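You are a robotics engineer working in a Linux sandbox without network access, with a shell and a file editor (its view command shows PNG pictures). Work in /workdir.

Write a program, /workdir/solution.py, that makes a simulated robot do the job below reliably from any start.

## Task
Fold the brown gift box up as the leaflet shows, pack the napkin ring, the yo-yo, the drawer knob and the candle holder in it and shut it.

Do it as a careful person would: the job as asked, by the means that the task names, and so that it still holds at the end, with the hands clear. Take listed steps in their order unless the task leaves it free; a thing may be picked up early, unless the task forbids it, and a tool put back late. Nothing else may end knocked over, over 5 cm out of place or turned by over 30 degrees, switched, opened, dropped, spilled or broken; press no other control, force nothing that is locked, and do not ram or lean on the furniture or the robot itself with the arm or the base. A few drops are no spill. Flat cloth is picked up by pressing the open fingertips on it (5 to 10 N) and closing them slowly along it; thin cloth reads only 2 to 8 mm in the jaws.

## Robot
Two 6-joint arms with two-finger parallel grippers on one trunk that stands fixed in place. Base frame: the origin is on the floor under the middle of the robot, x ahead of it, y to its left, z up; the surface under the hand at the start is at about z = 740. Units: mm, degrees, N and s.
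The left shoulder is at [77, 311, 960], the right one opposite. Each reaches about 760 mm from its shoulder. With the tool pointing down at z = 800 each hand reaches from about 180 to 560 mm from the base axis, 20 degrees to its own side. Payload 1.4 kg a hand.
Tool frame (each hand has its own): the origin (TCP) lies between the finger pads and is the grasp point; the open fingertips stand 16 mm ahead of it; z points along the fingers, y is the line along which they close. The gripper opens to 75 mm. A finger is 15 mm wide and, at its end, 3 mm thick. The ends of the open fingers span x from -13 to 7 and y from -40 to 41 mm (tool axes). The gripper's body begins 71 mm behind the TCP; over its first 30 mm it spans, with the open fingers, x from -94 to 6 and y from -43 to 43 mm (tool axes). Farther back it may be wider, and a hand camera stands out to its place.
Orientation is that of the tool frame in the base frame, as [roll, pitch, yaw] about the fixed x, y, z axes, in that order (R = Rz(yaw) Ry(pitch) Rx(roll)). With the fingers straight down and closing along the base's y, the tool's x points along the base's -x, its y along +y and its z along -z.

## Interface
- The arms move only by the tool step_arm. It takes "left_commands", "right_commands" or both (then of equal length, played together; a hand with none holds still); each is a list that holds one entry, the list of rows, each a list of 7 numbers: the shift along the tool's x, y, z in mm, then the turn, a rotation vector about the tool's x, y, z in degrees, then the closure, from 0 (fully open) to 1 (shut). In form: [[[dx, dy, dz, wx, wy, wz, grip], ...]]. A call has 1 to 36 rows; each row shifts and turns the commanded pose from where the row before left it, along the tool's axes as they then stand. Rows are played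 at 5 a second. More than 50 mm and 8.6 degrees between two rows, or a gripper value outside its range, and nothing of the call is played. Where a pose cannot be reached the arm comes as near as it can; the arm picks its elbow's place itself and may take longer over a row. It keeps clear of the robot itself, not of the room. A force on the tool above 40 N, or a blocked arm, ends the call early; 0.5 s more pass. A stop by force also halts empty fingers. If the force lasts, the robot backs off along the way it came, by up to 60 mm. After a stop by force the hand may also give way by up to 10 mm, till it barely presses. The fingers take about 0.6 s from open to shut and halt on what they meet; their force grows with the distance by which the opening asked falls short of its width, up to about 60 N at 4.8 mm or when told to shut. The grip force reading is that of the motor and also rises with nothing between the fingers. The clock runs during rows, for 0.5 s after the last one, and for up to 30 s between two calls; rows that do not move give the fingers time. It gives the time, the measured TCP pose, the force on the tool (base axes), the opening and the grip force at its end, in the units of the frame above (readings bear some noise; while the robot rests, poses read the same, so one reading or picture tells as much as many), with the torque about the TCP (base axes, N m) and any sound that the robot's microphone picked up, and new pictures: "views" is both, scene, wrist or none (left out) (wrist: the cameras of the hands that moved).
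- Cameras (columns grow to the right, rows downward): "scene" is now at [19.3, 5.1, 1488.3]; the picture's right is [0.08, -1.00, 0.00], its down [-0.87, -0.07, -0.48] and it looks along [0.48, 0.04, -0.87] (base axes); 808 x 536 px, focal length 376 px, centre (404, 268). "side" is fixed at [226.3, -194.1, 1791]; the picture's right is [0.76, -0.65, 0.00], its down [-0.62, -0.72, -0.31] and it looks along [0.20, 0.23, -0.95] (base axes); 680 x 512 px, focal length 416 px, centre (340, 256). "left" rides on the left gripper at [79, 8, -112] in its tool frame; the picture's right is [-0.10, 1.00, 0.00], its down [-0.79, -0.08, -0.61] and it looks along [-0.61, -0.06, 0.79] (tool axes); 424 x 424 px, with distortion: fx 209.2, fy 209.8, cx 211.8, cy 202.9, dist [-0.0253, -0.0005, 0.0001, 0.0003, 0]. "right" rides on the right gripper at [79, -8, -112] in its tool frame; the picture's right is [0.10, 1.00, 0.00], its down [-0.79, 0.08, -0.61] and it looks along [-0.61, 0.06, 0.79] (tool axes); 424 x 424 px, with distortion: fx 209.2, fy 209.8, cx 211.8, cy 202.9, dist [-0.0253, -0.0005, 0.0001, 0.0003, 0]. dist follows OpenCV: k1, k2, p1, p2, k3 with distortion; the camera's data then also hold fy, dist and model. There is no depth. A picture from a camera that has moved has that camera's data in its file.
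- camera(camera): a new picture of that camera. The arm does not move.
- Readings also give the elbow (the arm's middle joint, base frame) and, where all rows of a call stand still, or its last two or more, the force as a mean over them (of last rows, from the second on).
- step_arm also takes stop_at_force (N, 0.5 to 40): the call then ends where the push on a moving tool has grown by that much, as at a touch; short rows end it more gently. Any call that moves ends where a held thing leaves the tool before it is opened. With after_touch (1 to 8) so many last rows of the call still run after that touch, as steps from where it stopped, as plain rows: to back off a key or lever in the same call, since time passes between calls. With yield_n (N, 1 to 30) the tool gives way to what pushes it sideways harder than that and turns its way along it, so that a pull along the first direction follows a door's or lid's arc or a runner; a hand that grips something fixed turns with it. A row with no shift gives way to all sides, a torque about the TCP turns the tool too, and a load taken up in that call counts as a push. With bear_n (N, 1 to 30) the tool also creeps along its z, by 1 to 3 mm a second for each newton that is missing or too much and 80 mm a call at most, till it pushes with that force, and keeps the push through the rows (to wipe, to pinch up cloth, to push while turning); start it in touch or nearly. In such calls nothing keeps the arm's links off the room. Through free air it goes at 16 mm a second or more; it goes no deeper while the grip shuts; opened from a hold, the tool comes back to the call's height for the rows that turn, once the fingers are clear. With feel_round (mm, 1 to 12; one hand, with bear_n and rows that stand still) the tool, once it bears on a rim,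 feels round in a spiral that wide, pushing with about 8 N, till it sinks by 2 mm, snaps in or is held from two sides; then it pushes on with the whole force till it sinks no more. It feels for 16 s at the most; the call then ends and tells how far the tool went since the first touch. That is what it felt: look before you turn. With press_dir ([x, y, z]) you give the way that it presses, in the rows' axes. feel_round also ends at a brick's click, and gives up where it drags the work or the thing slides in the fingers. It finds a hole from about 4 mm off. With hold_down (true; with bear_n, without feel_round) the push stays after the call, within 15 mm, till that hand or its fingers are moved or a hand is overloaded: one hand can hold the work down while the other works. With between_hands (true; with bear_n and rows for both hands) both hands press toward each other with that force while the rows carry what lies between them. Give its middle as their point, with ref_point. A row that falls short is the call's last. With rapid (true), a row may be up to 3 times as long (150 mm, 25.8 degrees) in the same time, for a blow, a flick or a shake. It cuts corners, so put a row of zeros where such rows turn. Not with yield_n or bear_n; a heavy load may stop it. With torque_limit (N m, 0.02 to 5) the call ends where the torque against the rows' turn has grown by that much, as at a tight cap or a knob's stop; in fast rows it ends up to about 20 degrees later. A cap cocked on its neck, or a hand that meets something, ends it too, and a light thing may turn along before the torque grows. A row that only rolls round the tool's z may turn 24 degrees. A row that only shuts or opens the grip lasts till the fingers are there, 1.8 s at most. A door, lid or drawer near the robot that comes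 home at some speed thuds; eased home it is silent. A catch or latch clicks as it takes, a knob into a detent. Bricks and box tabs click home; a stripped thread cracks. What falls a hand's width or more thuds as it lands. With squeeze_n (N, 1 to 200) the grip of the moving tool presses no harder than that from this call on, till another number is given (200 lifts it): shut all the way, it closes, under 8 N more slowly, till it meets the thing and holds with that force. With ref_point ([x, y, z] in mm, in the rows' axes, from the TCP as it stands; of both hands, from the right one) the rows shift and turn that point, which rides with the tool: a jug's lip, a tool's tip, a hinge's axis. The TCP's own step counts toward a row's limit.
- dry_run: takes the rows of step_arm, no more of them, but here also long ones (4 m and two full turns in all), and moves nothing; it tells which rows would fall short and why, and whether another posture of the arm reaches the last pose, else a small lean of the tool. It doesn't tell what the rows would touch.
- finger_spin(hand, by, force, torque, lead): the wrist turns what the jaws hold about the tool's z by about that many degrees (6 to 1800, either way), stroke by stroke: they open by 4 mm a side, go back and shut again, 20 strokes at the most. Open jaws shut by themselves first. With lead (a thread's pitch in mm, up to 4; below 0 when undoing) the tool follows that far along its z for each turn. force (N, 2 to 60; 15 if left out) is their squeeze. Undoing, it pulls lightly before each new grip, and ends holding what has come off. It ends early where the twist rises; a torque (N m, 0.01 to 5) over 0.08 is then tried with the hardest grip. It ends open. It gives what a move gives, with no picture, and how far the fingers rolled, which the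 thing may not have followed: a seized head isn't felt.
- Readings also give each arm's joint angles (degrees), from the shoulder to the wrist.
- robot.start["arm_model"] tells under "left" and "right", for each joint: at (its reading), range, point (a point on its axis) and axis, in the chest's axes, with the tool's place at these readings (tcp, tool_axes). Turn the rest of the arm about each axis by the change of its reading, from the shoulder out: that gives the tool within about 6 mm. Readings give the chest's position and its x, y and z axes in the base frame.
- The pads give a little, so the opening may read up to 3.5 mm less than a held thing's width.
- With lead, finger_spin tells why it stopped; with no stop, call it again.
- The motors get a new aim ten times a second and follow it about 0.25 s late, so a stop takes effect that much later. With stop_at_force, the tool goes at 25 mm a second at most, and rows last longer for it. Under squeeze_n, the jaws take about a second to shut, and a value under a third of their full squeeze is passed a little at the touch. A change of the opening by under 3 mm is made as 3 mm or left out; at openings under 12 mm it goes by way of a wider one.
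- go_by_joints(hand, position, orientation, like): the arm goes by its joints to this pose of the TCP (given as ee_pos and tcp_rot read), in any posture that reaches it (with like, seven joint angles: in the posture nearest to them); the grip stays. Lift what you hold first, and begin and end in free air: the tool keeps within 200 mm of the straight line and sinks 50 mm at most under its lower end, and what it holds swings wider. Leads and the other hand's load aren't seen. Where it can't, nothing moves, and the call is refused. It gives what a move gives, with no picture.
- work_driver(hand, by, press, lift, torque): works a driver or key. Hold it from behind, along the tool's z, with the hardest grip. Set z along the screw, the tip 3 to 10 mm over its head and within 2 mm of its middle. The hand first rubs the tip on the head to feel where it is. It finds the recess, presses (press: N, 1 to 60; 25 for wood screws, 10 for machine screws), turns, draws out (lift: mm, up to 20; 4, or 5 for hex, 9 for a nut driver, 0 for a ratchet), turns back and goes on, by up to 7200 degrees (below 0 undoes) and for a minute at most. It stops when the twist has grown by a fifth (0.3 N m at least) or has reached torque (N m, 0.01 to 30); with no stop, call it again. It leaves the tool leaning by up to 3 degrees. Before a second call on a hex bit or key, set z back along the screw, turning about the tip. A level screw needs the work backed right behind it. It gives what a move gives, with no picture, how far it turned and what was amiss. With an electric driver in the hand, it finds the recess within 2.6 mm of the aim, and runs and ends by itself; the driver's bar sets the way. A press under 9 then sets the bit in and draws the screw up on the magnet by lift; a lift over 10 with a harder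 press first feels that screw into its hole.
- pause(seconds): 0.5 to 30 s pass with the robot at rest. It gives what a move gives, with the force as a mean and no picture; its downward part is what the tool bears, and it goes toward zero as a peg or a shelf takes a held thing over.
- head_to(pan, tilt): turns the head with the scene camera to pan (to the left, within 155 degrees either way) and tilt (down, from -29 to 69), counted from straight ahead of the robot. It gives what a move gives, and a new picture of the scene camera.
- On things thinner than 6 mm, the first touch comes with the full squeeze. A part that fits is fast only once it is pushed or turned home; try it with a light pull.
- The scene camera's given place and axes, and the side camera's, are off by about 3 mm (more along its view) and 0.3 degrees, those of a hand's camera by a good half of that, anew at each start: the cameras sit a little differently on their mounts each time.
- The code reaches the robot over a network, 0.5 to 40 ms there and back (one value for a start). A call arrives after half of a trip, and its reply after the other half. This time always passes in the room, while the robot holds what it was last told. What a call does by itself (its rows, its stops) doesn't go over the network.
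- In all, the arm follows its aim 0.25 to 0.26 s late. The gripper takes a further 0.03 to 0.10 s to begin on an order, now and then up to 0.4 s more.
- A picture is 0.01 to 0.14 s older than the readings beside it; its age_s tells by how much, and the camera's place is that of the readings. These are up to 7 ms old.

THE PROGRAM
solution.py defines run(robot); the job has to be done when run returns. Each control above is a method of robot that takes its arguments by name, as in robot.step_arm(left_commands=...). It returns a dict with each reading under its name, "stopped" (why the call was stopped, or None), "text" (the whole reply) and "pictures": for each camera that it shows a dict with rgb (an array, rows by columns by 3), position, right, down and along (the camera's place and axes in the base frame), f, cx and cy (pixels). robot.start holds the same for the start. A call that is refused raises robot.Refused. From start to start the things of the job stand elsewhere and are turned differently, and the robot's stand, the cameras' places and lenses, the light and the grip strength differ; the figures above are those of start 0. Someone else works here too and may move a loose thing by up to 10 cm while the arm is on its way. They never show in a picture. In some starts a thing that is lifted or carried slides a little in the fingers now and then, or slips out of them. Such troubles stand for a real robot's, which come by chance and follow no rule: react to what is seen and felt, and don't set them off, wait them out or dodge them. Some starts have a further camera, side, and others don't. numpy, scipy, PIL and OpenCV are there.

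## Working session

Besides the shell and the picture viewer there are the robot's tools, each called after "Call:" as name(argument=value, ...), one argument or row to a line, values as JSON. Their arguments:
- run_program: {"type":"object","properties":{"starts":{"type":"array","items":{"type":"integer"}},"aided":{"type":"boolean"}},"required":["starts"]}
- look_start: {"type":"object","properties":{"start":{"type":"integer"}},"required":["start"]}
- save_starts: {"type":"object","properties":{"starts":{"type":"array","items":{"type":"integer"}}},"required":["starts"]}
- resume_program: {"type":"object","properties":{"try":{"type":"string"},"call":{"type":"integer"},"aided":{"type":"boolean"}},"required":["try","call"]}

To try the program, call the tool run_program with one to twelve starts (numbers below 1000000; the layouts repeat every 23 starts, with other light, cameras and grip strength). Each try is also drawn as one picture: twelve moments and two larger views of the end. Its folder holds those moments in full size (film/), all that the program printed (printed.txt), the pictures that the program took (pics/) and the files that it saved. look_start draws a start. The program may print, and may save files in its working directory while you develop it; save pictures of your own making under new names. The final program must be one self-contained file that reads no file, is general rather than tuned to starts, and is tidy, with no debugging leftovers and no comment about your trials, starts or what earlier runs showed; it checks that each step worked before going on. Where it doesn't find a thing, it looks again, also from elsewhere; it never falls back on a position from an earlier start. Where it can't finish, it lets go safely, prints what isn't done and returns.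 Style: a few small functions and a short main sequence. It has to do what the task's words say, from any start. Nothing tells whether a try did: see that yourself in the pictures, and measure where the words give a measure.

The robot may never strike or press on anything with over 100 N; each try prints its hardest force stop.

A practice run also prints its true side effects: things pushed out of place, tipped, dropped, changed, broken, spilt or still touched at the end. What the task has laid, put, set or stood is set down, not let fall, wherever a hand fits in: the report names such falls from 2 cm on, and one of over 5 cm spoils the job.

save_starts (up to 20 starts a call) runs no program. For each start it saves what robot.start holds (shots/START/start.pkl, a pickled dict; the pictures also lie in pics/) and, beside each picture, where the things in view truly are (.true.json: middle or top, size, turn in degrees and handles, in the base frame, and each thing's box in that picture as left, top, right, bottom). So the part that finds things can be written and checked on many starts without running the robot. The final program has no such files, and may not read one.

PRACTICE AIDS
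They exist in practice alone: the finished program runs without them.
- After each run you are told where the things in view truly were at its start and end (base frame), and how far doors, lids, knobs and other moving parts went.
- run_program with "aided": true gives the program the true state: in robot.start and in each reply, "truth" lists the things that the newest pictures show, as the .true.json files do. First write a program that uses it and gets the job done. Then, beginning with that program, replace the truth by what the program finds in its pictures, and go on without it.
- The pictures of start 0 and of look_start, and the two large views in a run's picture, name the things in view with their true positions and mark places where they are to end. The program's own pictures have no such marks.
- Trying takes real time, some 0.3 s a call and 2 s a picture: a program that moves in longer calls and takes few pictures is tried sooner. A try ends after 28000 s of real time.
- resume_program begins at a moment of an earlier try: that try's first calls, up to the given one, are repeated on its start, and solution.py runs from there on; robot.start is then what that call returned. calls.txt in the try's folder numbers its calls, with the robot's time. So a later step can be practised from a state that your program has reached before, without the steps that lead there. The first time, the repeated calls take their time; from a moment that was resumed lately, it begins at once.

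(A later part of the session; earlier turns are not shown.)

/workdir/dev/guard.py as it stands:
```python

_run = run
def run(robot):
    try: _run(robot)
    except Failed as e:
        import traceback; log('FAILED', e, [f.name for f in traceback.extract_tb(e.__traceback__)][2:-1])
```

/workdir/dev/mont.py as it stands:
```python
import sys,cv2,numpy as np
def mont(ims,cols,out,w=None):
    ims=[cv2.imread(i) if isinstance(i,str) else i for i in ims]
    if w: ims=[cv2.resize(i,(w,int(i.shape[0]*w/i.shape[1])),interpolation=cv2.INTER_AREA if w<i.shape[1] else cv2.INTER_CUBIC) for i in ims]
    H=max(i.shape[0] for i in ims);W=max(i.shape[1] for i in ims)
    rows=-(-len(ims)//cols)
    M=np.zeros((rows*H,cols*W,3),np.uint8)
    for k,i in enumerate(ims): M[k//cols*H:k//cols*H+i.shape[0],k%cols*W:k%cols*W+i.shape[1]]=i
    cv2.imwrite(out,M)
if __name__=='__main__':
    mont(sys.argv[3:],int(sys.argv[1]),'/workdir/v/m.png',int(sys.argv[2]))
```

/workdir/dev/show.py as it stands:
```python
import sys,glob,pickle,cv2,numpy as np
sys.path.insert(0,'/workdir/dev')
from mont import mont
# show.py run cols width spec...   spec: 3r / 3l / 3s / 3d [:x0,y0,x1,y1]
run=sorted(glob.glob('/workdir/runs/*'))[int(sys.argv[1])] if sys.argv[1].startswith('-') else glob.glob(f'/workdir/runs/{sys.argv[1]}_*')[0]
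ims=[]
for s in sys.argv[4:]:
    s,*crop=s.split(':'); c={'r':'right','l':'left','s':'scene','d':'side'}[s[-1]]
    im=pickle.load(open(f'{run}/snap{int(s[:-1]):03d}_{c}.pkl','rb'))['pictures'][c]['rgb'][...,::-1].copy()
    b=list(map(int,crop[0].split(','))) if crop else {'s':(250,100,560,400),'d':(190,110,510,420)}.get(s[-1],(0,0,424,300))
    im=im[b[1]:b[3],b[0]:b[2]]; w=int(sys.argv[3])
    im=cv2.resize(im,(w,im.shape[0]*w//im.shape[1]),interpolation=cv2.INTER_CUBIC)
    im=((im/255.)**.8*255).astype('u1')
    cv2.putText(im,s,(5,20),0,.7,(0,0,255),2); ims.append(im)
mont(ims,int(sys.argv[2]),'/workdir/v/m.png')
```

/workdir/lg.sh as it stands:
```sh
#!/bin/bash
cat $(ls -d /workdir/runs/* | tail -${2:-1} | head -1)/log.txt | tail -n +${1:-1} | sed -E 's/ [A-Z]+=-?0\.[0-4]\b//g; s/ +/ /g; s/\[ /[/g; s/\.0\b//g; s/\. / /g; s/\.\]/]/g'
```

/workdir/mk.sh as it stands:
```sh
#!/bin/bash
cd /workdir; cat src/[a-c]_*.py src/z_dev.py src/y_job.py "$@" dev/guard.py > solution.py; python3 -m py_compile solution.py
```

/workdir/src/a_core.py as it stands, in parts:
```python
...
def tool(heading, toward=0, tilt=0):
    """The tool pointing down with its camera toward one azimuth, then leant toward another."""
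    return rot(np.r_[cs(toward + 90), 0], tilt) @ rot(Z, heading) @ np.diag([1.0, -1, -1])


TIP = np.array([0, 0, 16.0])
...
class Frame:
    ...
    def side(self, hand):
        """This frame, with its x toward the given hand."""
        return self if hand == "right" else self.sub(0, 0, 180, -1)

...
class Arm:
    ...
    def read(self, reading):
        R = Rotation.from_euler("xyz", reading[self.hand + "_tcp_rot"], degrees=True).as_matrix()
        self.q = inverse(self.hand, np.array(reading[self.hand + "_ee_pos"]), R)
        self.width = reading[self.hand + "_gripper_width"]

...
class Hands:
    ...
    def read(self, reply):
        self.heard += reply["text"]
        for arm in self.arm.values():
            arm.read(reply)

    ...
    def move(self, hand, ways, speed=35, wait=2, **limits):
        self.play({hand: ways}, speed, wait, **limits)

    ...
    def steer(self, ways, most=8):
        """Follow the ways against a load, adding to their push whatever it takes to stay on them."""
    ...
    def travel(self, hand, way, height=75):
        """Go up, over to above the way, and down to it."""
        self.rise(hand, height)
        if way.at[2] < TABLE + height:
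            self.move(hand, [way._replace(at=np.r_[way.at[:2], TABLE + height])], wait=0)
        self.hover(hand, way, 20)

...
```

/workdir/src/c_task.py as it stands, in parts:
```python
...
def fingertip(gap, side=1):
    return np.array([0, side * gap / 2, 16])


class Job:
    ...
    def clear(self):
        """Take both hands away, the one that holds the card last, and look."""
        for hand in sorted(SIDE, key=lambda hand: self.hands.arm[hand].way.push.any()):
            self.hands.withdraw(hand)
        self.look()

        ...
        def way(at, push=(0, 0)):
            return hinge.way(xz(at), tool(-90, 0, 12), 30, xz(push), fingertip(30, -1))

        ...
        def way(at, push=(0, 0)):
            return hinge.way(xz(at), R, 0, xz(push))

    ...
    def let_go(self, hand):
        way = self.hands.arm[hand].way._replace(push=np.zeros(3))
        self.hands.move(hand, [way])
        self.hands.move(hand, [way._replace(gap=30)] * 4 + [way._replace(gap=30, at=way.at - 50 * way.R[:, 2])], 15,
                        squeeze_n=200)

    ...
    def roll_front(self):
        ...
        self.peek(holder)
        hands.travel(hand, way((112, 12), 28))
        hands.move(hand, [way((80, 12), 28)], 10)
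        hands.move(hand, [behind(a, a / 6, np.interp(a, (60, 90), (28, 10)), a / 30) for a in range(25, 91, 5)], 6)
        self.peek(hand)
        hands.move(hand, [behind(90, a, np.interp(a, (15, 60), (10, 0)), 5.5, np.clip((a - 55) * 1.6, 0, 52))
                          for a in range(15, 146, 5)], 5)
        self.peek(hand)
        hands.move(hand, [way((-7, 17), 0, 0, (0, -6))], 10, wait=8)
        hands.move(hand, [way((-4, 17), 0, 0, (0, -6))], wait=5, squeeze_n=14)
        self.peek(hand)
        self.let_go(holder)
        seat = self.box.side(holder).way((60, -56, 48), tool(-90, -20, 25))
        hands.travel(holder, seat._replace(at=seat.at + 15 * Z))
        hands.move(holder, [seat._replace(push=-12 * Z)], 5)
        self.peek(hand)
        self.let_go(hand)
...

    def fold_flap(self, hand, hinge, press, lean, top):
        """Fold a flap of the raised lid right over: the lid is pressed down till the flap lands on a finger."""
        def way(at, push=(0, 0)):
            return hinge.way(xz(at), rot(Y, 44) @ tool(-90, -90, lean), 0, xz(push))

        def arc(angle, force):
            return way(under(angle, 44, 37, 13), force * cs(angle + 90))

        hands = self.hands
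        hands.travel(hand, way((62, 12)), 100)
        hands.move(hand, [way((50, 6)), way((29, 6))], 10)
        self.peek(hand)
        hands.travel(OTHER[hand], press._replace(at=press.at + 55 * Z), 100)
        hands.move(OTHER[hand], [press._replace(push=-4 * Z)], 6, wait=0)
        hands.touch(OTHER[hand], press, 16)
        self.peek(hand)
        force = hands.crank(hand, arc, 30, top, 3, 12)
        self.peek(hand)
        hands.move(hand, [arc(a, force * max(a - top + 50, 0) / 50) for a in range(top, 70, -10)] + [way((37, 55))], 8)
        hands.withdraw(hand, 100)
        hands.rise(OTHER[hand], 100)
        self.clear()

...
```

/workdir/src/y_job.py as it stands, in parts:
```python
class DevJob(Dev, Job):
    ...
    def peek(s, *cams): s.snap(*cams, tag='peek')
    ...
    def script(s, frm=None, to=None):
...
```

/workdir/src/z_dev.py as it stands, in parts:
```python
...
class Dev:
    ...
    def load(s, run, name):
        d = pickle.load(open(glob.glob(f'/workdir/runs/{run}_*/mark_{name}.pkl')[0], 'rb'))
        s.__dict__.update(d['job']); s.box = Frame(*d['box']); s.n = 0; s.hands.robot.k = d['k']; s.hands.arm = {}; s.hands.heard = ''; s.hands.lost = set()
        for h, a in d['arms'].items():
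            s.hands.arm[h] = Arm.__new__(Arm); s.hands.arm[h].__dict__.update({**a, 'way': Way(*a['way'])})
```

```bash
cd /workdir && python3 dev/show.py -1 3 520 19l 20l 21l 22s:330,150,530,300; for r in 050 051 052 053 054; do echo == $r; grep -E '#|MARK|TEXT|roll' runs/$r*/log.txt | sed -E 's/ [A-Z]+=-?0\.[0-4]\b//g; s/ +/ /g; s/\.0\b//g;s/ [LR][BF]E=[0-9]+//g' | tail -7 | cut -c1-170; done; sed -n '/def roll_front/,/self.clear()/p' runs/054*/solution.py
```

```text
== 050
447 l roll_front<run [-53. -24. 44.] e [ 2. 1. -8.] F [1. 1. 5.] w47.9 
 #3 peek [451, 8, 741] -91 0 FW=86 IW=12 LS=89 RS=91 WT=92
450 l roll_front<run [-53. -30. 29.] e [ 2. -1. -3.] F [0. 2. 5.] w39.2 
 #4 peek [450, 8, 741] -90 0 FW=87 IW=39 LS=90 RS=91 WT=90
 TEXT ['stopped in row 10 (left hand): the held thing left the tool; the commanded pose is now the measured one']
452 l roll_front<run [-54. -47. 19.] e [ 1. -2. 3.] F [ 0. -1. 2.] w20.3 STOP
FAILED the left arm was stopped ['roll_front', 'move', 'move']
== 051
 #3 peek [451, 9, 741] -91 0 FW=90 IW=111 LS=88 RS=91 WT=69
451 l let_go<roll_front [-54. -59. 18.] e [ 1. -6. -1.] F [ 0. -5. 0.] w8.4 
454 l let_go<roll_front [-71. -55. 64.] e [ 3. -3. -1.] F [ 1. -1. -0.] w30.4 
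462 r let_go<roll_front [90. 17. 15.] e [-1. 2. -2.] F [1. 0. 1.] w2.1 
464 r let_go<roll_front [92. 7. 63.] e [ 2. 0. -3.] F [ 0. 1. -1.] w30.1 
 #4 [451, 9, 741] -91 0 FW=51 IW=59 LS=81 RS=78 WT=50
MARK front call 246
== 052
 #4 peek [452, 8, 741] -90 0 FW=90 IW=58 LS=90 RS=91 WT=98
453 l let_go<roll_front [-51. -55. 24.] e [4. 3. 6.] F [-1. 1. 5.] w18.5 
456 l let_go<roll_front [-67. -59. 68.] e [ 7. -2. 3.] F [ 2. 0. -2.] w29.7 
464 r let_go<roll_front [90. 17. 14.] e [-1. 2. -3.] F [0. 1. 2.] w2.1 
466 r let_go<roll_front [92. 6. 62.] e [ 2. -1. -5.] F [ 1. 0. -1.] w30.1 
 #5 [452, 9, 741] -90 0 FW=52 IW=30 LS=81 RS=72 WT=56
MARK front call 249
== 053
 #5 peek [451, 9, 741] -90 0 FW=90 IW=106 LS=88 RS=91 WT=75
456 l let_go<roll_front [-54. -60. 18.] e [ 1. -2. 4.] F [ 0. -0. 4.] w9.1 
459 l let_go<roll_front [-73. -59. 58.] e [ 0. -2. -3.] F [ 1. -0. -2.] w30.1 
466 r let_go<roll_front [90. 17. 15.] e [-1. 2. -2.] F [ 3. -2. 1.] w2.1 
469 r let_go<roll_front [91. 6. 62.] e [ 1. -1. -5.] F [ 0. 0. -2.] w30.1 
 #6 [450, 8, 742] -90 0 FW=90 IW=102 LS=88 RS=92 WT=77
MARK front call 252
== 054
 TEXT ['heard: click, click']
 #1 peek [450, 8, 742] -90 0 FW=90 IW=98 LS=89 RS=90 WT=81
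 #2 peek [450, 8, 742] -90 0 FW=90 IW=98 LS=89 RS=90 WT=81
 #3 peek [450, 8, 742] -90 0 FW=90 IW=98 LS=89 RS=90 WT=81
 #4 peek [450, 8, 742] -90 0 FW=90 IW=98 LS=89 RS=90 WT=81
 #5 [450, 8, 742] -90 0 FW=89 IW=98 LS=89 RS=90 WT=81
MARK front call 266
    def roll_front(self):
        """Raise the front wall, roll its top and the inner wall over the ears and press the tabs home."""
        holder = min(SIDE, key=lambda hand: self.angle(hand + " side"))
        hand, hands = OTHER[holder], self.hands
        self.hold_side(holder)
        hinge = self.box.side(hand).sub(55, -HALF_DEPTH, -90)

        def way(at, tilt, gap=0, push=(0, 0)):
            return hinge.way(xz(at), rot(X, -22) @ tool(90, 0, tilt), gap, xz(push), fingertip(gap, -1))

        def behind(wall, roll, tilt, force, gap=0):
            at = WALL * cs(wall) + 7 * cs(wall + min(0.8 * roll, 90)) + under(wall + roll, tilt, 44, 13)
            return way(at, tilt, gap, force * cs(wall + roll + 90))

        self.peek(holder)
        hands.travel(hand, way((112, 12), 28))
        hands.move(hand, [way((80, 12), 28)], 10)
        hands.move(hand, [behind(a, a / 6, np.interp(a, (60, 90), (28, 10)), a / 30) for a in range(25, 91, 5)], 6)
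        self.peek(hand)
        hands.move(hand, [behind(90, a, np.interp(a, (15, 60), (10, 0)), 5.5, np.clip((a - 55) * 1.6, 0, 52))
                          for a in range(15, 146, 5)], 5)
        self.peek(hand)
        hands.move(hand, [way((-11, 16), 0, 8)], 10, wait=5)
        self.peek(hand, "scene")
        hands.move(hand, [way((-8, 14), 0, 8, (0, -8))], 10, wait=3)
        self.peek(hand, "scene")
        hands.move(hand, [way((-4, 14), 0, 0, (0, -8))], 10, wait=8, squeeze_n=12)
        self.peek(hand, "scene")
        self.let_go(hand)
        hands.withdraw(hand)
        self.let_go(holder)
        self.clear()
```

View /workdir/v/m.png

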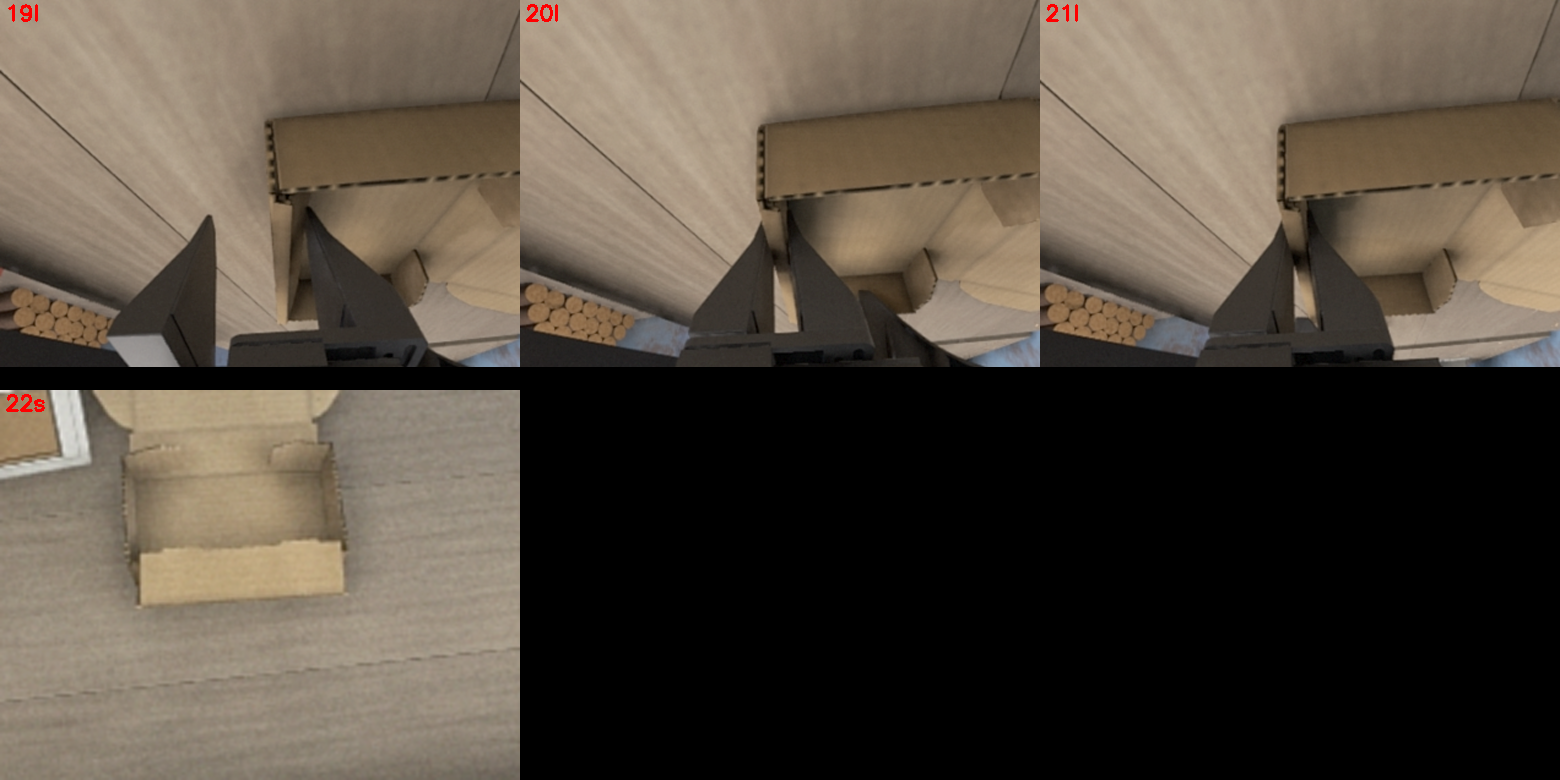

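```bash
cd /workdir && python3 - <<'E'
p='src/c_task.py'; s=open(p).read()
a=s.index("        hands.move(hand, [way((-7, 17), 0, 0, (0, -6))], 10, wait=8)"); b=s.index("    def fold_flap(")
s=s[:a]+'''        hands.move(hand, [way((-19, 18), 0, 20, (0, -3))], 10, wait=4)
        self.peek(hand)
        self.let_go(holder)
        seat = self.box.side(holder).way((55, -56, 48), tool(-90, -20, 25))
        hands.travel(holder, seat._replace(at=seat.at + 15 * Z))
        hands.move(holder, [seat._replace(push=-10 * Z)], 5)
        self.peek(hand)
        hands.move(hand, [way((-9, 18), 0, 0, (0, -3))._replace(tip=fingertip(10, -hinge.mirror))], 30, wait=8, squeeze_n=22)
        self.peek(hand)
        hands.move(holder, [seat._replace(push=-20 * Z)], 5)
        self.peek(hand)
        self.let_go(hand)
        self.peek(hand)
        self.clear()

'''+s[b:]
open(p,'w').write(s)
E
cat > dev/f2.py <<'E'
def run(robot):
    j = DevJob(robot); j.hands.verbose = 1
    j.load('069','ends'); j.script('ends','front')
E
./mk.sh dev/f2.py
```

```text
(no output)
```

Call:
resume_program(
  try="069_start1",
  call=338,
  aided=true,
)

```text
start 1: the program ran to its end; ended at 653 s after 38 calls; force stops 0; side effects: none; picture: runs/070_start1/film.png
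truly, at the start (base frame, mm): brown gift box middle [315.0, -69.0, 741.0], turned -80.0 degrees; napkin ring middle [374.0, 238.0, 754.0], turned -19.0 degrees; brown gift box inside top [317.0, -69.0, 743.0], turned -80.0 degrees; yo-yo middle [262.0, 174.0, 754.0], turned 93.0 degrees; drawer knob middle [336.0, -310.0, 753.0], turned 1.0 degrees; candle holder middle [253.0, -388.0, 753.0], turned -74.0 degrees; brown gift box right side middle [335.0, -182.0, 741.0], turned to 0.0 degrees (shut 90.0, open 0.0); brown gift box right back ear middle [418.0, -167.0, 741.0], turned to 0.0 degrees (shut 90.0, open 0.0); brown gift box right front ear middle [250.0, -197.0, 741.0], turned to -0.0 degrees (shut 90.0, open 0.0); brown gift box left side middle [295.0, 43.0, 741.0], turned to 0.0 degrees (shut 90.0, open 0.0); brown gift box left front ear middle [210.0, 28.0, 741.0], turned to -0.0 degrees (shut 90.0, open 0.0); brown gift box left back ear middle [378.0, 57.0, 741.0], turned to 0.0 degrees (shut 90.0, open 0.0); brown gift box right lid wing middle [497.0, -142.0, 741.0], turned to 0.0 degrees (shut 90.0, open 0.0); brown gift box front wall middle [232.0, -84.0, 741.0], turned to -0.0 degrees (shut 90.0, open 0.0); brown gift box wall top middle [207.0, -89.0, 741.0], turned to -0.0 degrees (shut 90.0, open 0.0); brown gift box inner wall middle [182.0, -93.0, 741.0], turned to 0.0 degrees (shut 90.0, open 0.0)
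truly, at the end (base frame, mm): brown gift box middle [456.0, -100.0, 741.0], turned -103.0 degrees; napkin ring middle [424.0, 284.0, 754.0], turned -20.0 degrees; brown gift box inside top [458.0, -100.0, 743.0], turned -103.0 degrees; yo-yo middle [423.0, 365.0, 754.0], turned 95.0 degrees; drawer knob middle [355.0, -434.0, 753.0], turned 0.0 degrees; candle holder middle [427.0, -441.0, 753.0], turned -71.0 degrees; brown gift box right side middle [436.0, -190.0, 764.0], turned to 88.8 degrees (shut 90.0, open 0.0); brown gift box right front ear middle [385.0, -149.0, 765.0], turned to 89.6 degrees (shut 90.0, open 0.0); brown gift box right back ear middle [499.0, -178.0, 764.0], turned to 86.7 degrees (shut 90.0, open 0.0); brown gift box wall top middle [399.0, -87.0, 787.0], turned to 81.4 degrees (shut 90.0, open 0.0); brown gift box inner wall middle [403.0, -88.0, 765.0], turned to 97.6 degrees (shut 90.0, open 0.0); brown gift box front wall middle [396.0, -86.0, 764.0], turned to 89.4 degrees (shut 90.0, open 0.0); brown gift box right lid wing middle [590.0, -237.0, 773.0], turned to 1.1 degrees (shut 90.0, open 0.0); box leaflet middle [650.0, 249.0, 873.0], turned -85.0 degrees; brown gift box back wall middle [537.0, -119.0, 748.0], turned to 17.6 degrees (shut 90.0, open 0.0); brown gift box left front ear middle [413.0, -25.0, 765.0], turned to 89.6 degrees (shut 90.0, open 0.0)
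truly, parts that move: brown gift box right side turns from 90 (shut) to 0 (open) degrees: 0 at the start, 0 to 143.8 on the way, 88.8 at the end; brown gift box right back ear turns from 90 (shut) to 0 (open) degrees: 0 at the start, -21 to 165.3 on the way, 86.7 at the end; brown gift box right front ear turns from 90 (shut) to 0 (open) degrees: -0 at the start, -21.1 to 162.4 on the way, 89.6 at the end; brown gift box left side turns from 90 (shut) to 0 (open) degrees: 0 at the start, 0 to 140.9 on the way, 88.8 at the end; brown gift box left front ear turns from 90 (shut) to 0 (open) degrees: -0 at the start, -13.3 to 162.2 on the way, 89.6 at the end; brown gift box left back ear turns from 90 (shut) to 0 (open) degrees: 0 at the start, -13.3 to 164.8 on the way, 82.7 at the end; brown gift box right lid wing turns from 90 (shut) to 0 (open) degrees: 0 at the start, 0 to 1.5 on the way, 1.1 at the end; brown gift box front wall turns from 90 (shut) to 0 (open) degrees: -0 at the start, -0 to 90 on the way, 89.4 at the end
```

```bash
cd /workdir; ./lg.sh | sed -E 's/ [LR][BF]E=[0-9]+//g; s/<script//'; python3 dev/show.py -1 4 400 2l 3l 4l 5l
```

```text
596 r pinch<hold_side [98 13 16] e [2 -2 -0] F [1 1 4] w2 
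599 r hold_side<roll_front [91 18 17] e [-0 3 -0] F [2 -3 14] w2 
 #0 peek [457, -100, 741] -103 0 BW=18 FW=20 RS=91
607 l roll_front [-53 -143 10] e [2 -2 -2] F [-2 -3 0] w0 
614 l roll_front [-55 -51 85] e [-0 5 1] F [-1 -6 0] w0 
 #1 peek [458, -101, 741] -104 0 BW=18 FW=89 IW=6 LS=77 RS=92 WT=6
620 l roll_front [-56 -35 18] e [-1 -1 -6] F [1 6 3] w52 
 #2 peek [459, -101, 741] -104 0 BW=18 FW=90 IW=90 LS=88 RS=92 WT=70
622 l roll_front [-52 -41 17] e [3 1 -1] F [-2 -4 2] w20.4 
 #3 peek [455, -101, 741] -102 0 BW=18 FW=88 IW=91 LS=88 RS=92 WT=70
624 r let_go<roll_front [93 15 15] e [1 0 -2] F [1 -3 3] w2.2 
627 r let_go<roll_front [92 7 67] e [1 -0 -0] F [0 -1 -1] w30.2 
 hover error r [4 -3 -2]
634 r roll_front [61 -66 48] e [6 -10 -0] F [4 -1 15] w0 
 #4 peek [455, -101, 741] -102 0 BW=18 FW=88 IW=90 LS=88 RS=88 WT=72
636 l roll_front [-55 -50 15] e [0 2 -3] F [1 4 3] w8.8 
 #5 peek [456, -101, 742] -103 0 BW=18 FW=90 IW=110 LS=88 RS=88 WT=70
638 r roll_front [60 -65 48] e [5 -9 -0] F [3 -1 26] w0 
 #6 peek [456, -101, 742] -103 1 BW=18 FW=90 IW=110 LS=88 RS=88 WT=71
639 l let_go<roll_front [-56 -51 14] e [-1 1 -4] F [-0 1 -2] w8.8 
 TEXT ['let_go', 'roll_front'] ['heard: click, click']
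642 l let_go<roll_front [-73 -52 61] e [1 1 -3] F [0 -1 -2] w29.8 
 #7 peek [456, -101, 741] -103 0 BW=18 FW=90 IW=98 LS=89 RS=89 WT=81
 #8 [456, -100, 741] -103 0 BW=18 FW=89 IW=98 RS=89 WT=81
MARK front call 376
```

```bash
cd /workdir && python3 - <<'E'
p='src/c_task.py'; s=open(p).read()
a=s.index("        hands.move(hand, [way((-19, 18), 0, 20, (0, -3))], 10, wait=4)"); b=s.index("    def fold_flap(")
s=s[:a]+'''        hands.move(hand, [way((-18, 18), 0, 20, (0, -4))], 10, wait=4)
        self.let_go(holder)
        self.press_tabs(hand, holder)
        self.clear()

    def press_tabs(self, hand, presser):
        """Bear on the wall's top while the other hand squeezes the inner wall over the slots."""
        hands, seat = self.hands, self.box.side(presser).way((55, -53, 50), tool(-90, 0, 25))
        hands.travel(presser, seat._replace(at=seat.at + 20 * Z))
        hands.steer({presser: [seat._replace(at=seat.at + 6 * Z), seat._replace(push=-6 * Z)]})
        hands.move(presser, [seat._replace(push=-22 * Z)])
        self.peek(hand)
        arm, hands.heard = hands.arm[hand], ""
        around = arm.way._replace(at=arm.way.at - arm.way.R @ (arm.way.tip - TIP), tip=TIP)
        for _ in range(3):
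            hands.move(hand, [around._replace(gap=0)], wait=8, squeeze_n=22)
            self.peek(hand)
            hands.move(hand, [around], wait=4)
            self.peek(hand)
            if "click" in hands.heard:
                break
        self.let_go(hand)

'''+s[b:]
open(p,'w').write(s)
E
./mk.sh dev/f2.py
```

```text
(no output)
```

Call:
resume_program(
  try="069_start1",
  call=338,
  aided=true,
)

```text
start 1: the program ran to its end; ended at 669 s after 50 calls; force stops 0; side effects: none; picture: runs/071_start1/film.png
truly, at the start (base frame, mm): brown gift box middle [315.0, -69.0, 741.0], turned -80.0 degrees; napkin ring middle [374.0, 238.0, 754.0], turned -19.0 degrees; brown gift box inside top [317.0, -69.0, 743.0], turned -80.0 degrees; yo-yo middle [262.0, 174.0, 754.0], turned 93.0 degrees; drawer knob middle [336.0, -310.0, 753.0], turned 1.0 degrees; candle holder middle [253.0, -388.0, 753.0], turned -74.0 degrees; brown gift box right side middle [335.0, -182.0, 741.0], turned to 0.0 degrees (shut 90.0, open 0.0); brown gift box right back ear middle [418.0, -167.0, 741.0], turned to 0.0 degrees (shut 90.0, open 0.0); brown gift box right front ear middle [250.0, -197.0, 741.0], turned to -0.0 degrees (shut 90.0, open 0.0); brown gift box left side middle [295.0, 43.0, 741.0], turned to 0.0 degrees (shut 90.0, open 0.0); brown gift box left front ear middle [210.0, 28.0, 741.0], turned to -0.0 degrees (shut 90.0, open 0.0); brown gift box left back ear middle [378.0, 57.0, 741.0], turned to 0.0 degrees (shut 90.0, open 0.0); brown gift box right lid wing middle [497.0, -142.0, 741.0], turned to 0.0 degrees (shut 90.0, open 0.0); brown gift box front wall middle [232.0, -84.0, 741.0], turned to -0.0 degrees (shut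 90.0, open 0.0); brown gift box wall top middle [207.0, -89.0, 741.0], turned to -0.0 degrees (shut 90.0, open 0.0); brown gift box inner wall middle [182.0, -93.0, 741.0], turned to 0.0 degrees (shut 90.0, open 0.0)
truly, at the end (base frame, mm): brown gift box middle [455.0, -101.0, 741.0], turned -101.0 degrees; napkin ring middle [424.0, 284.0, 754.0], turned -20.0 degrees; brown gift box inside top [457.0, -101.0, 743.0], turned -101.0 degrees; yo-yo middle [423.0, 365.0, 754.0], turned 95.0 degrees; drawer knob middle [355.0, -434.0, 753.0], turned 0.0 degrees; candle holder middle [427.0, -441.0, 753.0], turned -71.0 degrees; brown gift box right side middle [436.0, -193.0, 764.0], turned to 84.2 degrees (shut 90.0, open 0.0); brown gift box right front ear middle [384.0, -153.0, 767.0], turned to 87.6 degrees (shut 90.0, open 0.0); brown gift box right back ear middle [500.0, -180.0, 766.0], turned to 86.6 degrees (shut 90.0, open 0.0); brown gift box inner wall middle [388.0, -87.0, 792.0], turned to 56.7 degrees (shut 90.0, open 0.0); brown gift box wall top middle [367.0, -83.0, 780.0], turned to 48.7 degrees (shut 90.0, open 0.0); brown gift box front wall middle [380.0, -86.0, 759.0], turned to 51.0 degrees (shut 90.0, open 0.0); brown gift box right lid wing middle [592.0, -234.0, 773.0], turned to 1.1 degrees (shut 90.0, open 0.0); box leaflet middle [650.0, 249.0, 873.0], turned -85.0 degrees; brown gift box back wall middle [536.0, -117.0, 748.0], turned to 17.4 degrees (shut 90.0, open 0.0); brown gift box left front ear middle [409.0, -23.0, 768.0], turned to 85.4 degrees (shut 90.0, open 0.0)
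truly, parts that move: brown gift box right side turns from 90 (shut) to 0 (open) degrees: 0 at the start, 0 to 92 on the way, 84.2 at the end; brown gift box right back ear turns from 90 (shut) to 0 (open) degrees: 0 at the start, 0 to 87.1 on the way, 86.6 at the end; brown gift box right front ear turns from 90 (shut) to 0 (open) degrees: -0 at the start, -0 to 89.6 on the way, 87.6 at the end; brown gift box left side turns from 90 (shut) to 0 (open) degrees: 0 at the start, 0 to 88.8 on the way, 81.2 at the end; brown gift box left front ear turns from 90 (shut) to 0 (open) degrees: -0 at the start, -0 to 91 on the way, 85.4 at the end; brown gift box left back ear turns from 90 (shut) to 0 (open) degrees: 0 at the start, 0 to 82.7 on the way, 82.7 at the end; brown gift box right lid wing turns from 90 (shut) to 0 (open) degrees: 0 at the start, 0 to 1.2 on the way, 1.1 at the end; brown gift box front wall turns from 90 (shut) to 0 (open) degrees: -0 at the start, -0 to 89.7 on the way, 51 at the end
```

```bash
cd /workdir; ./lg.sh 9 | sed -E 's/ [LR][BF]E=[0-9]+//g; s/<script//'
```

```text
622 l roll_front [-52 -43 16] e [3 1 -2] F [-1 -4 4] w20.4 
624 r let_go<roll_front [94 14 15] e [2 -1 -2] F [1 -3 2] w2.2 
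627 r let_go<roll_front [92 6 66] e [1 -1 -1] F [0 -0 -2] w30.2 
 steer 6 r e [2 -4 -1] push [-2 2 -5]
640 r press_tabs<roll_front [55 -55 48] e [0 -2 -2] F [0 3 22] w0 
 #3 peek [454, -101, 741] -102 0 BW=18 FW=88 IW=78 LS=89 RS=89 WT=86
643 l press_tabs<roll_front [-53 -53 14] e [2 1 -4] F [-1 -2 4] w19 
 #4 peek [454, -101, 741] -102 0 BW=18 FW=88 IW=78 LS=89 RS=89 WT=86
646 l press_tabs<roll_front [-56 -57 8] e [-1 -4 -10] F [-0 -1 1] w20 
 #5 peek [453, -101, 741] -102 0 BW=18 FW=89 IW=98 LS=88 RS=88 WT=74
648 l press_tabs<roll_front [-56 -56 8] e [-1 -2 -10] F [-1 -3 3] w14.8 
 #6 peek [453, -100, 741] -102 0 BW=18 FW=89 IW=98 LS=88 RS=88 WT=74
650 l press_tabs<roll_front [-57 -57 8] e [-2 -3 -10] F [-1 -2 2] w19.8 
 #7 peek [453, -100, 742] -102 0 BW=18 FW=89 IW=97 LS=88 RS=88 WT=74
653 l press_tabs<roll_front [-57 -56 8] e [-2 -3 -10] F [-0 -2 2] w15.2 
 #8 peek [453, -100, 741] -102 0 BW=18 FW=89 IW=98 LS=88 RS=88 WT=74
654 l press_tabs<roll_front [-57 -57 8] e [-2 -4 -10] F [-0 -2 0] w20 
 #9 peek [453, -100, 742] -102 0 BW=18 FW=89 IW=97 LS=88 RS=88 WT=74
656 l let_go<press_tabs [-58 -57 7] e [-3 -4 -11] F [-1 -4 0] w20 
658 l let_go<press_tabs [-72 -51 64] e [1 2 -1] F [1 1 -1] w30 
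 #10 [455, -101, 741] -101 0 BW=17 FW=51 IW=57 RS=84 WT=49
MARK front call 388
```

```bash
cd /workdir && python3 - <<'E'
p='src/c_task.py'; s=open(p).read()
s=s.replace("hands.move(hand, [around._replace(gap=0)], wait=8, squeeze_n=22)","hands.move(hand, [around._replace(gap=8.5)], wait=6)")
s=s.replace("seat._replace(push=-22 * Z)","seat._replace(push=-18 * Z)")
s=s.replace("tip=TIP)\n        for _ in range(3)","tip=TIP, push=np.zeros(3))\n        for _ in range(3)")
open(p,'w').write(s)
E
./mk.sh dev/f2.py
```

```text
(no output)
```

Call:
resume_program(
  try="069_start1",
  call=338,
  aided=true,
)

```text
start 1: the program ran to its end; ended at 659 s after 42 calls; force stops 0; side effects: none; picture: runs/072_start1/film.png
truly, at the start (base frame, mm): brown gift box middle [315.0, -69.0, 741.0], turned -80.0 degrees; napkin ring middle [374.0, 238.0, 754.0], turned -19.0 degrees; brown gift box inside top [317.0, -69.0, 743.0], turned -80.0 degrees; yo-yo middle [262.0, 174.0, 754.0], turned 93.0 degrees; drawer knob middle [336.0, -310.0, 753.0], turned 1.0 degrees; candle holder middle [253.0, -388.0, 753.0], turned -74.0 degrees; brown gift box right side middle [335.0, -182.0, 741.0], turned to 0.0 degrees (shut 90.0, open 0.0); brown gift box right back ear middle [418.0, -167.0, 741.0], turned to 0.0 degrees (shut 90.0, open 0.0); brown gift box right front ear middle [250.0, -197.0, 741.0], turned to -0.0 degrees (shut 90.0, open 0.0); brown gift box left side middle [295.0, 43.0, 741.0], turned to 0.0 degrees (shut 90.0, open 0.0); brown gift box left front ear middle [210.0, 28.0, 741.0], turned to -0.0 degrees (shut 90.0, open 0.0); brown gift box left back ear middle [378.0, 57.0, 741.0], turned to 0.0 degrees (shut 90.0, open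 0.0); brown gift box right lid wing middle [497.0, -142.0, 741.0], turned to 0.0 degrees (shut 90.0, open 0.0); brown gift box front wall middle [232.0, -84.0, 741.0], turned to -0.0 degrees (shut 90.0, open 0.0); brown gift box wall top middle [207.0, -89.0, 741.0], turned to -0.0 degrees (shut 90.0, open 0.0); brown gift box inner wall middle [182.0, -93.0, 741.0], turned to 0.0 degrees (shut 90.0, open 0.0)
truly, at the end (base frame, mm): brown gift box middle [455.0, -102.0, 741.0], turned -104.0 degrees; napkin ring middle [424.0, 284.0, 754.0], turned -20.0 degrees; brown gift box inside top [457.0, -102.0, 743.0], turned -104.0 degrees; yo-yo middle [423.0, 365.0, 754.0], turned 95.0 degrees; drawer knob middle [355.0, -434.0, 753.0], turned 0.0 degrees; candle holder middle [427.0, -441.0, 753.0], turned -71.0 degrees; brown gift box right side middle [434.0, -191.0, 764.0], turned to 88.9 degrees (shut 90.0, open 0.0); brown gift box right front ear middle [384.0, -149.0, 765.0], turned to 89.6 degrees (shut 90.0, open 0.0); brown gift box right back ear middle [498.0, -180.0, 764.0], turned to 86.6 degrees (shut 90.0, open 0.0); brown gift box wall top middle [399.0, -88.0, 787.0], turned to 85.3 degrees (shut 90.0, open 0.0); brown gift box inner wall middle [402.0, -89.0, 765.0], turned to 93.8 degrees (shut 90.0, open 0.0); brown gift box front wall middle [395.0, -87.0, 764.0], turned to 89.3 degrees (shut 90.0, open 0.0); brown gift box right lid wing middle [588.0, -240.0, 772.0], turned to 1.1 degrees (shut 90.0, open 0.0); box leaflet middle [650.0, 249.0, 873.0], turned -85.0 degrees; brown gift box back wall middle [536.0, -121.0, 748.0], turned to 17.2 degrees (shut 90.0, open 0.0); brown gift box left front ear middle [414.0, -26.0, 765.0], turned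 to 89.6 degrees (shut 90.0, open 0.0)
truly, parts that move: brown gift box right side turns from 90 (shut) to 0 (open) degrees: 0 at the start, 0 to 92 on the way, 88.9 at the end; brown gift box right back ear turns from 90 (shut) to 0 (open) degrees: 0 at the start, 0 to 87.1 on the way, 86.6 at the end; brown gift box right front ear turns from 90 (shut) to 0 (open) degrees: -0 at the start, -0 to 89.6 on the way, 89.6 at the end; brown gift box left side turns from 90 (shut) to 0 (open) degrees: 0 at the start, 0 to 88.9 on the way, 88.9 at the end; brown gift box left front ear turns from 90 (shut) to 0 (open) degrees: -0 at the start, -0 to 90.9 on the way, 89.6 at the end; brown gift box left back ear turns from 90 (shut) to 0 (open) degrees: 0 at the start, 0 to 82.7 on the way, 82.7 at the end; brown gift box right lid wing turns from 90 (shut) to 0 (open) degrees: 0 at the start, 0 to 1.2 on the way, 1.1 at the end; brown gift box front wall turns from 90 (shut) to 0 (open) degrees: -0 at the start, -0 to 89.9 on the way, 89.3 at the end
```

```bash
cd /workdir; ./lg.sh 12 | sed -E 's/ [LR][BF]E=[0-9]+//g; s/<script//'
```

```text
 steer 6 r e [2 -4 -2] push [-2 2 -5]
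640 r press_tabs<roll_front [56 -53 48] e [1 -0 -2] F [1 2 18] w0 
 #3 peek [455, -101, 741] -102 0 BW=18 FW=88 IW=78 LS=89 RS=89 WT=86
642 l press_tabs<roll_front [-54 -54 12] e [1 -1 -6] F [-0 -2 1] w8.8 
 #4 peek [456, -102, 742] -103 0 BW=17 FW=90 IW=108 LS=88 RS=88 WT=72
 TEXT ['press_tabs', 'roll_front'] ['heard: click, click']
644 l press_tabs<roll_front [-54 -54 12] e [1 -0 -6] F [-0 -2 0] w19.8 
 #5 peek [456, -102, 742] -103 0 BW=17 FW=89 IW=95 LS=89 RS=89 WT=84
645 l let_go<press_tabs [-54 -54 12] e [1 -0 -6] F [-0 -1 0] w19.8 
648 l let_go<press_tabs [-71 -49 65] e [3 5 1] F [1 1 -1] w29.8 
 #6 [455, -102, 741] -104 0 BW=17 FW=89 IW=94 RS=89 WT=85
MARK front call 380
```

```bash
cd /workdir && cat > dev/f2.py <<'E'
def run(robot):
    j = DevJob(robot); j.hands.verbose = 0
    j.load('072','front'); j.script('front')
E
./mk.sh dev/f2.py
```

```text
(no output)
```

Call:
resume_program(
  try="072_start1",
  call=380,
  aided=true,
)

```text
start 1: the program ran to its end; ended at 1071 s after 275 calls; force stops 0; side effects: none; picture: runs/073_start1/film.png
truly, at the start (base frame, mm): brown gift box middle [315.0, -69.0, 741.0], turned -80.0 degrees; napkin ring middle [374.0, 238.0, 754.0], turned -19.0 degrees; brown gift box inside top [317.0, -69.0, 743.0], turned -80.0 degrees; yo-yo middle [262.0, 174.0, 754.0], turned 93.0 degrees; drawer knob middle [336.0, -310.0, 753.0], turned 1.0 degrees; candle holder middle [253.0, -388.0, 753.0], turned -74.0 degrees; brown gift box right side middle [335.0, -182.0, 741.0], turned to 0.0 degrees (shut 90.0, open 0.0); brown gift box right back ear middle [418.0, -167.0, 741.0], turned to 0.0 degrees (shut 90.0, open 0.0); brown gift box right front ear middle [250.0, -197.0, 741.0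], turned to -0.0 degrees (shut 90.0, open 0.0); brown gift box left side middle [295.0, 43.0, 741.0], turned to 0.0 degrees (shut 90.0, open 0.0); brown gift box left front ear middle [210.0, 28.0, 741.0], turned to -0.0 degrees (shut 90.0, open 0.0); brown gift box left back ear middle [378.0, 57.0, 741.0], turned to 0.0 degrees (shut 90.0, open 0.0); brown gift box right lid wing middle [497.0, -142.0, 741.0], turned to 0.0 degrees (shut 90.0, open 0.0); brown gift box front wall middle [232.0, -84.0, 741.0], turned to -0.0 degrees (shut 90.0, open 0.0); brown gift box wall top middle [207.0, -89.0, 741.0], turned to -0.0 degrees (shut 90.0, open 0.0); brown gift box inner wall middle [182.0, -93.0, 741.0], turned to 0.0 degrees (shut 90.0, open 0.0)
truly, at the end (base frame, mm): brown gift box middle [339.0, -34.0, 741.0], turned 180.0 degrees; napkin ring middle [317.0, -65.0, 757.0], turned -25.0 degrees; brown gift box inside top [339.0, -36.0, 743.0], turned 180.0 degrees; yo-yo middle [377.0, -48.0, 757.0], turned 93.0 degrees; drawer knob middle [345.0, -5.0, 756.0], turned -46.0 degrees; candle holder middle [291.0, -14.0, 756.0], turned -129.0 degrees; brown gift box lid flap middle [338.0, -150.0, 899.0], turned to 16.1 degrees (shut 90.0, open 0.0); brown gift box lid middle [338.0, -141.0, 826.0], turned to 40.0 degrees (shut 90.0, open 0.0); brown gift box right lid wing middle [255.0, -125.0, 831.0], turned to 103.0 degrees (shut 90.0, open 0.0); brown gift box left lid wing middle [424.0, -126.0, 831.0], turned to 95.0 degrees (shut 90.0, open 0.0); brown gift box back wall middle [338.0, -113.0, 756.0], turned to 39.2 degrees (shut 90.0, open 0.0); brown gift box right back ear middle [272.0, -93.0, 764.0], turned to 86.6 degrees (shut 90.0, open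 0.0); brown gift box left back ear middle [405.0, -94.0, 764.0], turned to 86.4 degrees (shut 90.0, open 0.0); brown gift box wall top middle [339.0, 24.0, 787.0], turned to 84.2 degrees (shut 90.0, open 0.0); box leaflet middle [650.0, 249.0, 873.0], turned -85.0 degrees; brown gift box front wall middle [339.0, 28.0, 764.0], turned to 89.4 degrees (shut 90.0, open 0.0)
truly, parts that move: brown gift box right side turns from 90 (shut) to 0 (open) degrees: 0 at the start, 0 to 92 on the way, 89.5 at the end; brown gift box right back ear turns from 90 (shut) to 0 (open) degrees: 0 at the start, 0 to 87.1 on the way, 86.6 at the end; brown gift box right front ear turns from 90 (shut) to 0 (open) degrees: -0 at the start, -0 to 89.6 on the way, 89.6 at the end; brown gift box left side turns from 90 (shut) to 0 (open) degrees: 0 at the start, 0 to 89.2 on the way, 88.9 at the end; brown gift box left front ear turns from 90 (shut) to 0 (open) degrees: -0 at the start, -0 to 90.9 on the way, 89.6 at the end; brown gift box left back ear turns from 90 (shut) to 0 (open) degrees: 0 at the start, 0 to 86.4 on the way, 86.4 at the end; brown gift box right lid wing turns from 90 (shut) to 0 (open) degrees: 0 at the start, 0 to 172 on the way, 103 at the end; brown gift box front wall turns from 90 (shut) to 0 (open) degrees: -0 at the start, -0 to 89.9 on the way, 89.4 at the end
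```

```bash
cd /workdir; ./lg.sh | sed -E 's/ [LR]([BF]E|S)=[0-9]+//g; s/<script//' | grep -v crank | tail -34
```

```text
 #12 peek [342, -13, 759] -180 16 BW=16 IW=94 LLW=96 LF=123 RLW=103
 #13 [342, -11, 741] -180 0 BW=16 FW=89 IW=94 LLW=96 LF=66 RLW=103 WT=85
MARK flap call 507
 #14 candle holder [342, -11, 741] -180 0 FW=89 IW=94 LLW=96 LF=66 RLW=103 WT=85
 #15 peek [342, -11, 741] -180 0 FW=89 IW=94 LLW=96 LF=66 RLW=103 WT=85
 #16 peek [342, -11, 741] -180 0 BW=16 FW=89 IW=94 WT=85
 #17 [342, -11, 741] -180 0 BW=16 FW=89 IW=94 LLW=96 LF=66 RLW=103 WT=85
 #18 yo-yo [342, -11, 741] -180 0 BW=16 FW=89 LLW=96 LF=66 RLW=103
 #19 peek [342, -11, 741] -180 0 BW=16 FW=89 LLW=96 LF=66 RLW=103
 hover error l [2 -0 -6]
 #20 peek [342, -11, 741] -180 0 BW=16 FW=89 IW=94 WT=85
 #21 [342, -11, 741] -180 0 BW=16 FW=89 IW=94 LLW=96 LF=66 RLW=103 WT=85
 #22 napkin ring [342, -11, 741] -180 0 FW=89 IW=94 LLW=96 LF=66 RLW=103 WT=85
 #23 peek [342, -11, 741] -180 0 FW=89 IW=94 LLW=96 LF=66 RLW=103 WT=85
 hover error l [3 -1 -5]
 #24 peek [342, -11, 741] -180 0 BW=16 FW=89 IW=94 WT=85
 #25 [342, -11, 741] -180 0 BW=16 FW=89 IW=94 LLW=96 LF=66 RLW=103 WT=85
 #26 drawer knob [342, -11, 741] -180 0 FW=89 IW=94 LLW=96 LF=66 RLW=103 WT=85
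 #27 peek [342, -11, 741] -180 0 BW=16 FW=89 IW=94 LLW=96 LF=66 RLW=103 WT=85
 #28 peek [342, -11, 741] -180 0 BW=16 FW=89 IW=94 WT=85
 #29 [342, -11, 741] -180 0 BW=16 FW=89 IW=94 LLW=96 LF=66 RLW=103 WT=85
MARK packed call 595
 steer 4 r e [3 3 -2] push [-1 -3 -2]
 #30 peek [341, -11, 742] -179 0 BW=91 FW=89 IW=95 LLW=96 LID=58 LF=66 RLW=103 WT=84
 steer 12 r e [-0 2 0] push [0 2 -1]
 #31 peek [341, -12, 741] -179 0 BW=83 FW=89 IW=95 LLW=95 LID=67 LF=99 RLW=103 WT=84
 steer 12 r e [3 3 -1] push [-2 -1 -2]
 #32 peek [337, -31, 741] -180 0 FW=89 IW=95 LLW=95 LID=77 LF=67 RLW=103 WT=84
 #33 peek [337, -32, 741] -180 0 FW=89 IW=95 LLW=95 LID=84 LF=42 RLW=103 WT=84
 #34 peek [337, -32, 741] -180 0 FW=89 IW=95 LLW=95 LID=84 LF=40 RLW=103 WT=84
 #35 peek [337, -32, 741] -180 0 FW=89 IW=95 LLW=95 LID=91 LF=-6 RLW=103 WT=84
 #36 peek [338, -26, 741] -180 0 FW=89 IW=95 LLW=95 LID=62 LF=17 RLW=103 WT=84
 #37 [339, -34, 741] 180 0 BW=39 FW=89 LLW=95 LID=40 LF=16 RLW=103 WT=84
MARK shut call 655
```

```bash
cd /workdir && python3 dev/show.py -1 3 520 30l 31l 32l 30r 31r 32r; ./lg.sh | head -20 | sed -E 's/ [LR]([BF]E|S)=[0-9]+//g; s/<script//' | cut -c1-150
```

```text
 #0 [312, -57, 741] -86 0 FW=89 IW=94 WT=85
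 #1 peek [312, -59, 741] -87 0 BW=17
 #2 peek [312, -61, 759] -86 16 BW=16 IW=94 LLW=23
 crank 35:3 45:4.6 45:5.2 50:5.6 60:6.6 60:7.2 65:5.9 80:4.9 95:3.9 110:3.4 125:3.5 140:3.4 170:3.2 185:3.1
 #3 peek [312, -61, 759] -86 16 BW=16 IW=94 LLW=172
 #4 [310, -61, 741] -86 0 BW=16 FW=89 IW=94 WT=85
 #5 peek [308, -58, 741] -85 0 BW=16 IW=94 LLW=96
 hover error l [-1 -3 -6]
 #6 peek [308, -57, 759] -86 16 BW=16 IW=94 LLW=96 RLW=17
 crank 35:3 45:6 45:7.3 50:6.6 65:5.9 80:5.1 95:4.5 110:4.1 125:3.9 140:3.8 155:3.7 170:3.6 190:4.3 190:5.1 190:5.9 190:6.6 190:7.5 190:8.3 190:9.1 19
 #7 peek [308, -57, 759] -86 16 BW=16 IW=94 LLW=96 RLW=172
 #8 [306, -57, 741] -86 0 BW=16 FW=89 IW=94 RLW=103 WT=85
MARK wings call 467
 #9 [342, -10, 741] 179 0 BW=16 FW=89 IW=94 LLW=96 RLW=103 WT=85
 #10 peek [342, -10, 741] 179 0 BW=16 LLW=96 RLW=103 WT=85
 hover error l [2 -1 -5]
 #11 peek [342, -13, 759] -180 16 BW=16 IW=94 LLW=96 LF=30 RLW=103
 crank 35:3 45:4.9 45:6 50:6.1 60:6.6 65:7.1 80:7.2 95:5.5 110:4.6
 #12 peek [342, -13, 759] -180 16 BW=16 IW=94 LLW=96 LF=123 RLW=103
 #13 [342, -11, 741] -180 0 BW=16 FW=89 IW=94 LLW=96 LF=66 RLW=103 WT=85
```

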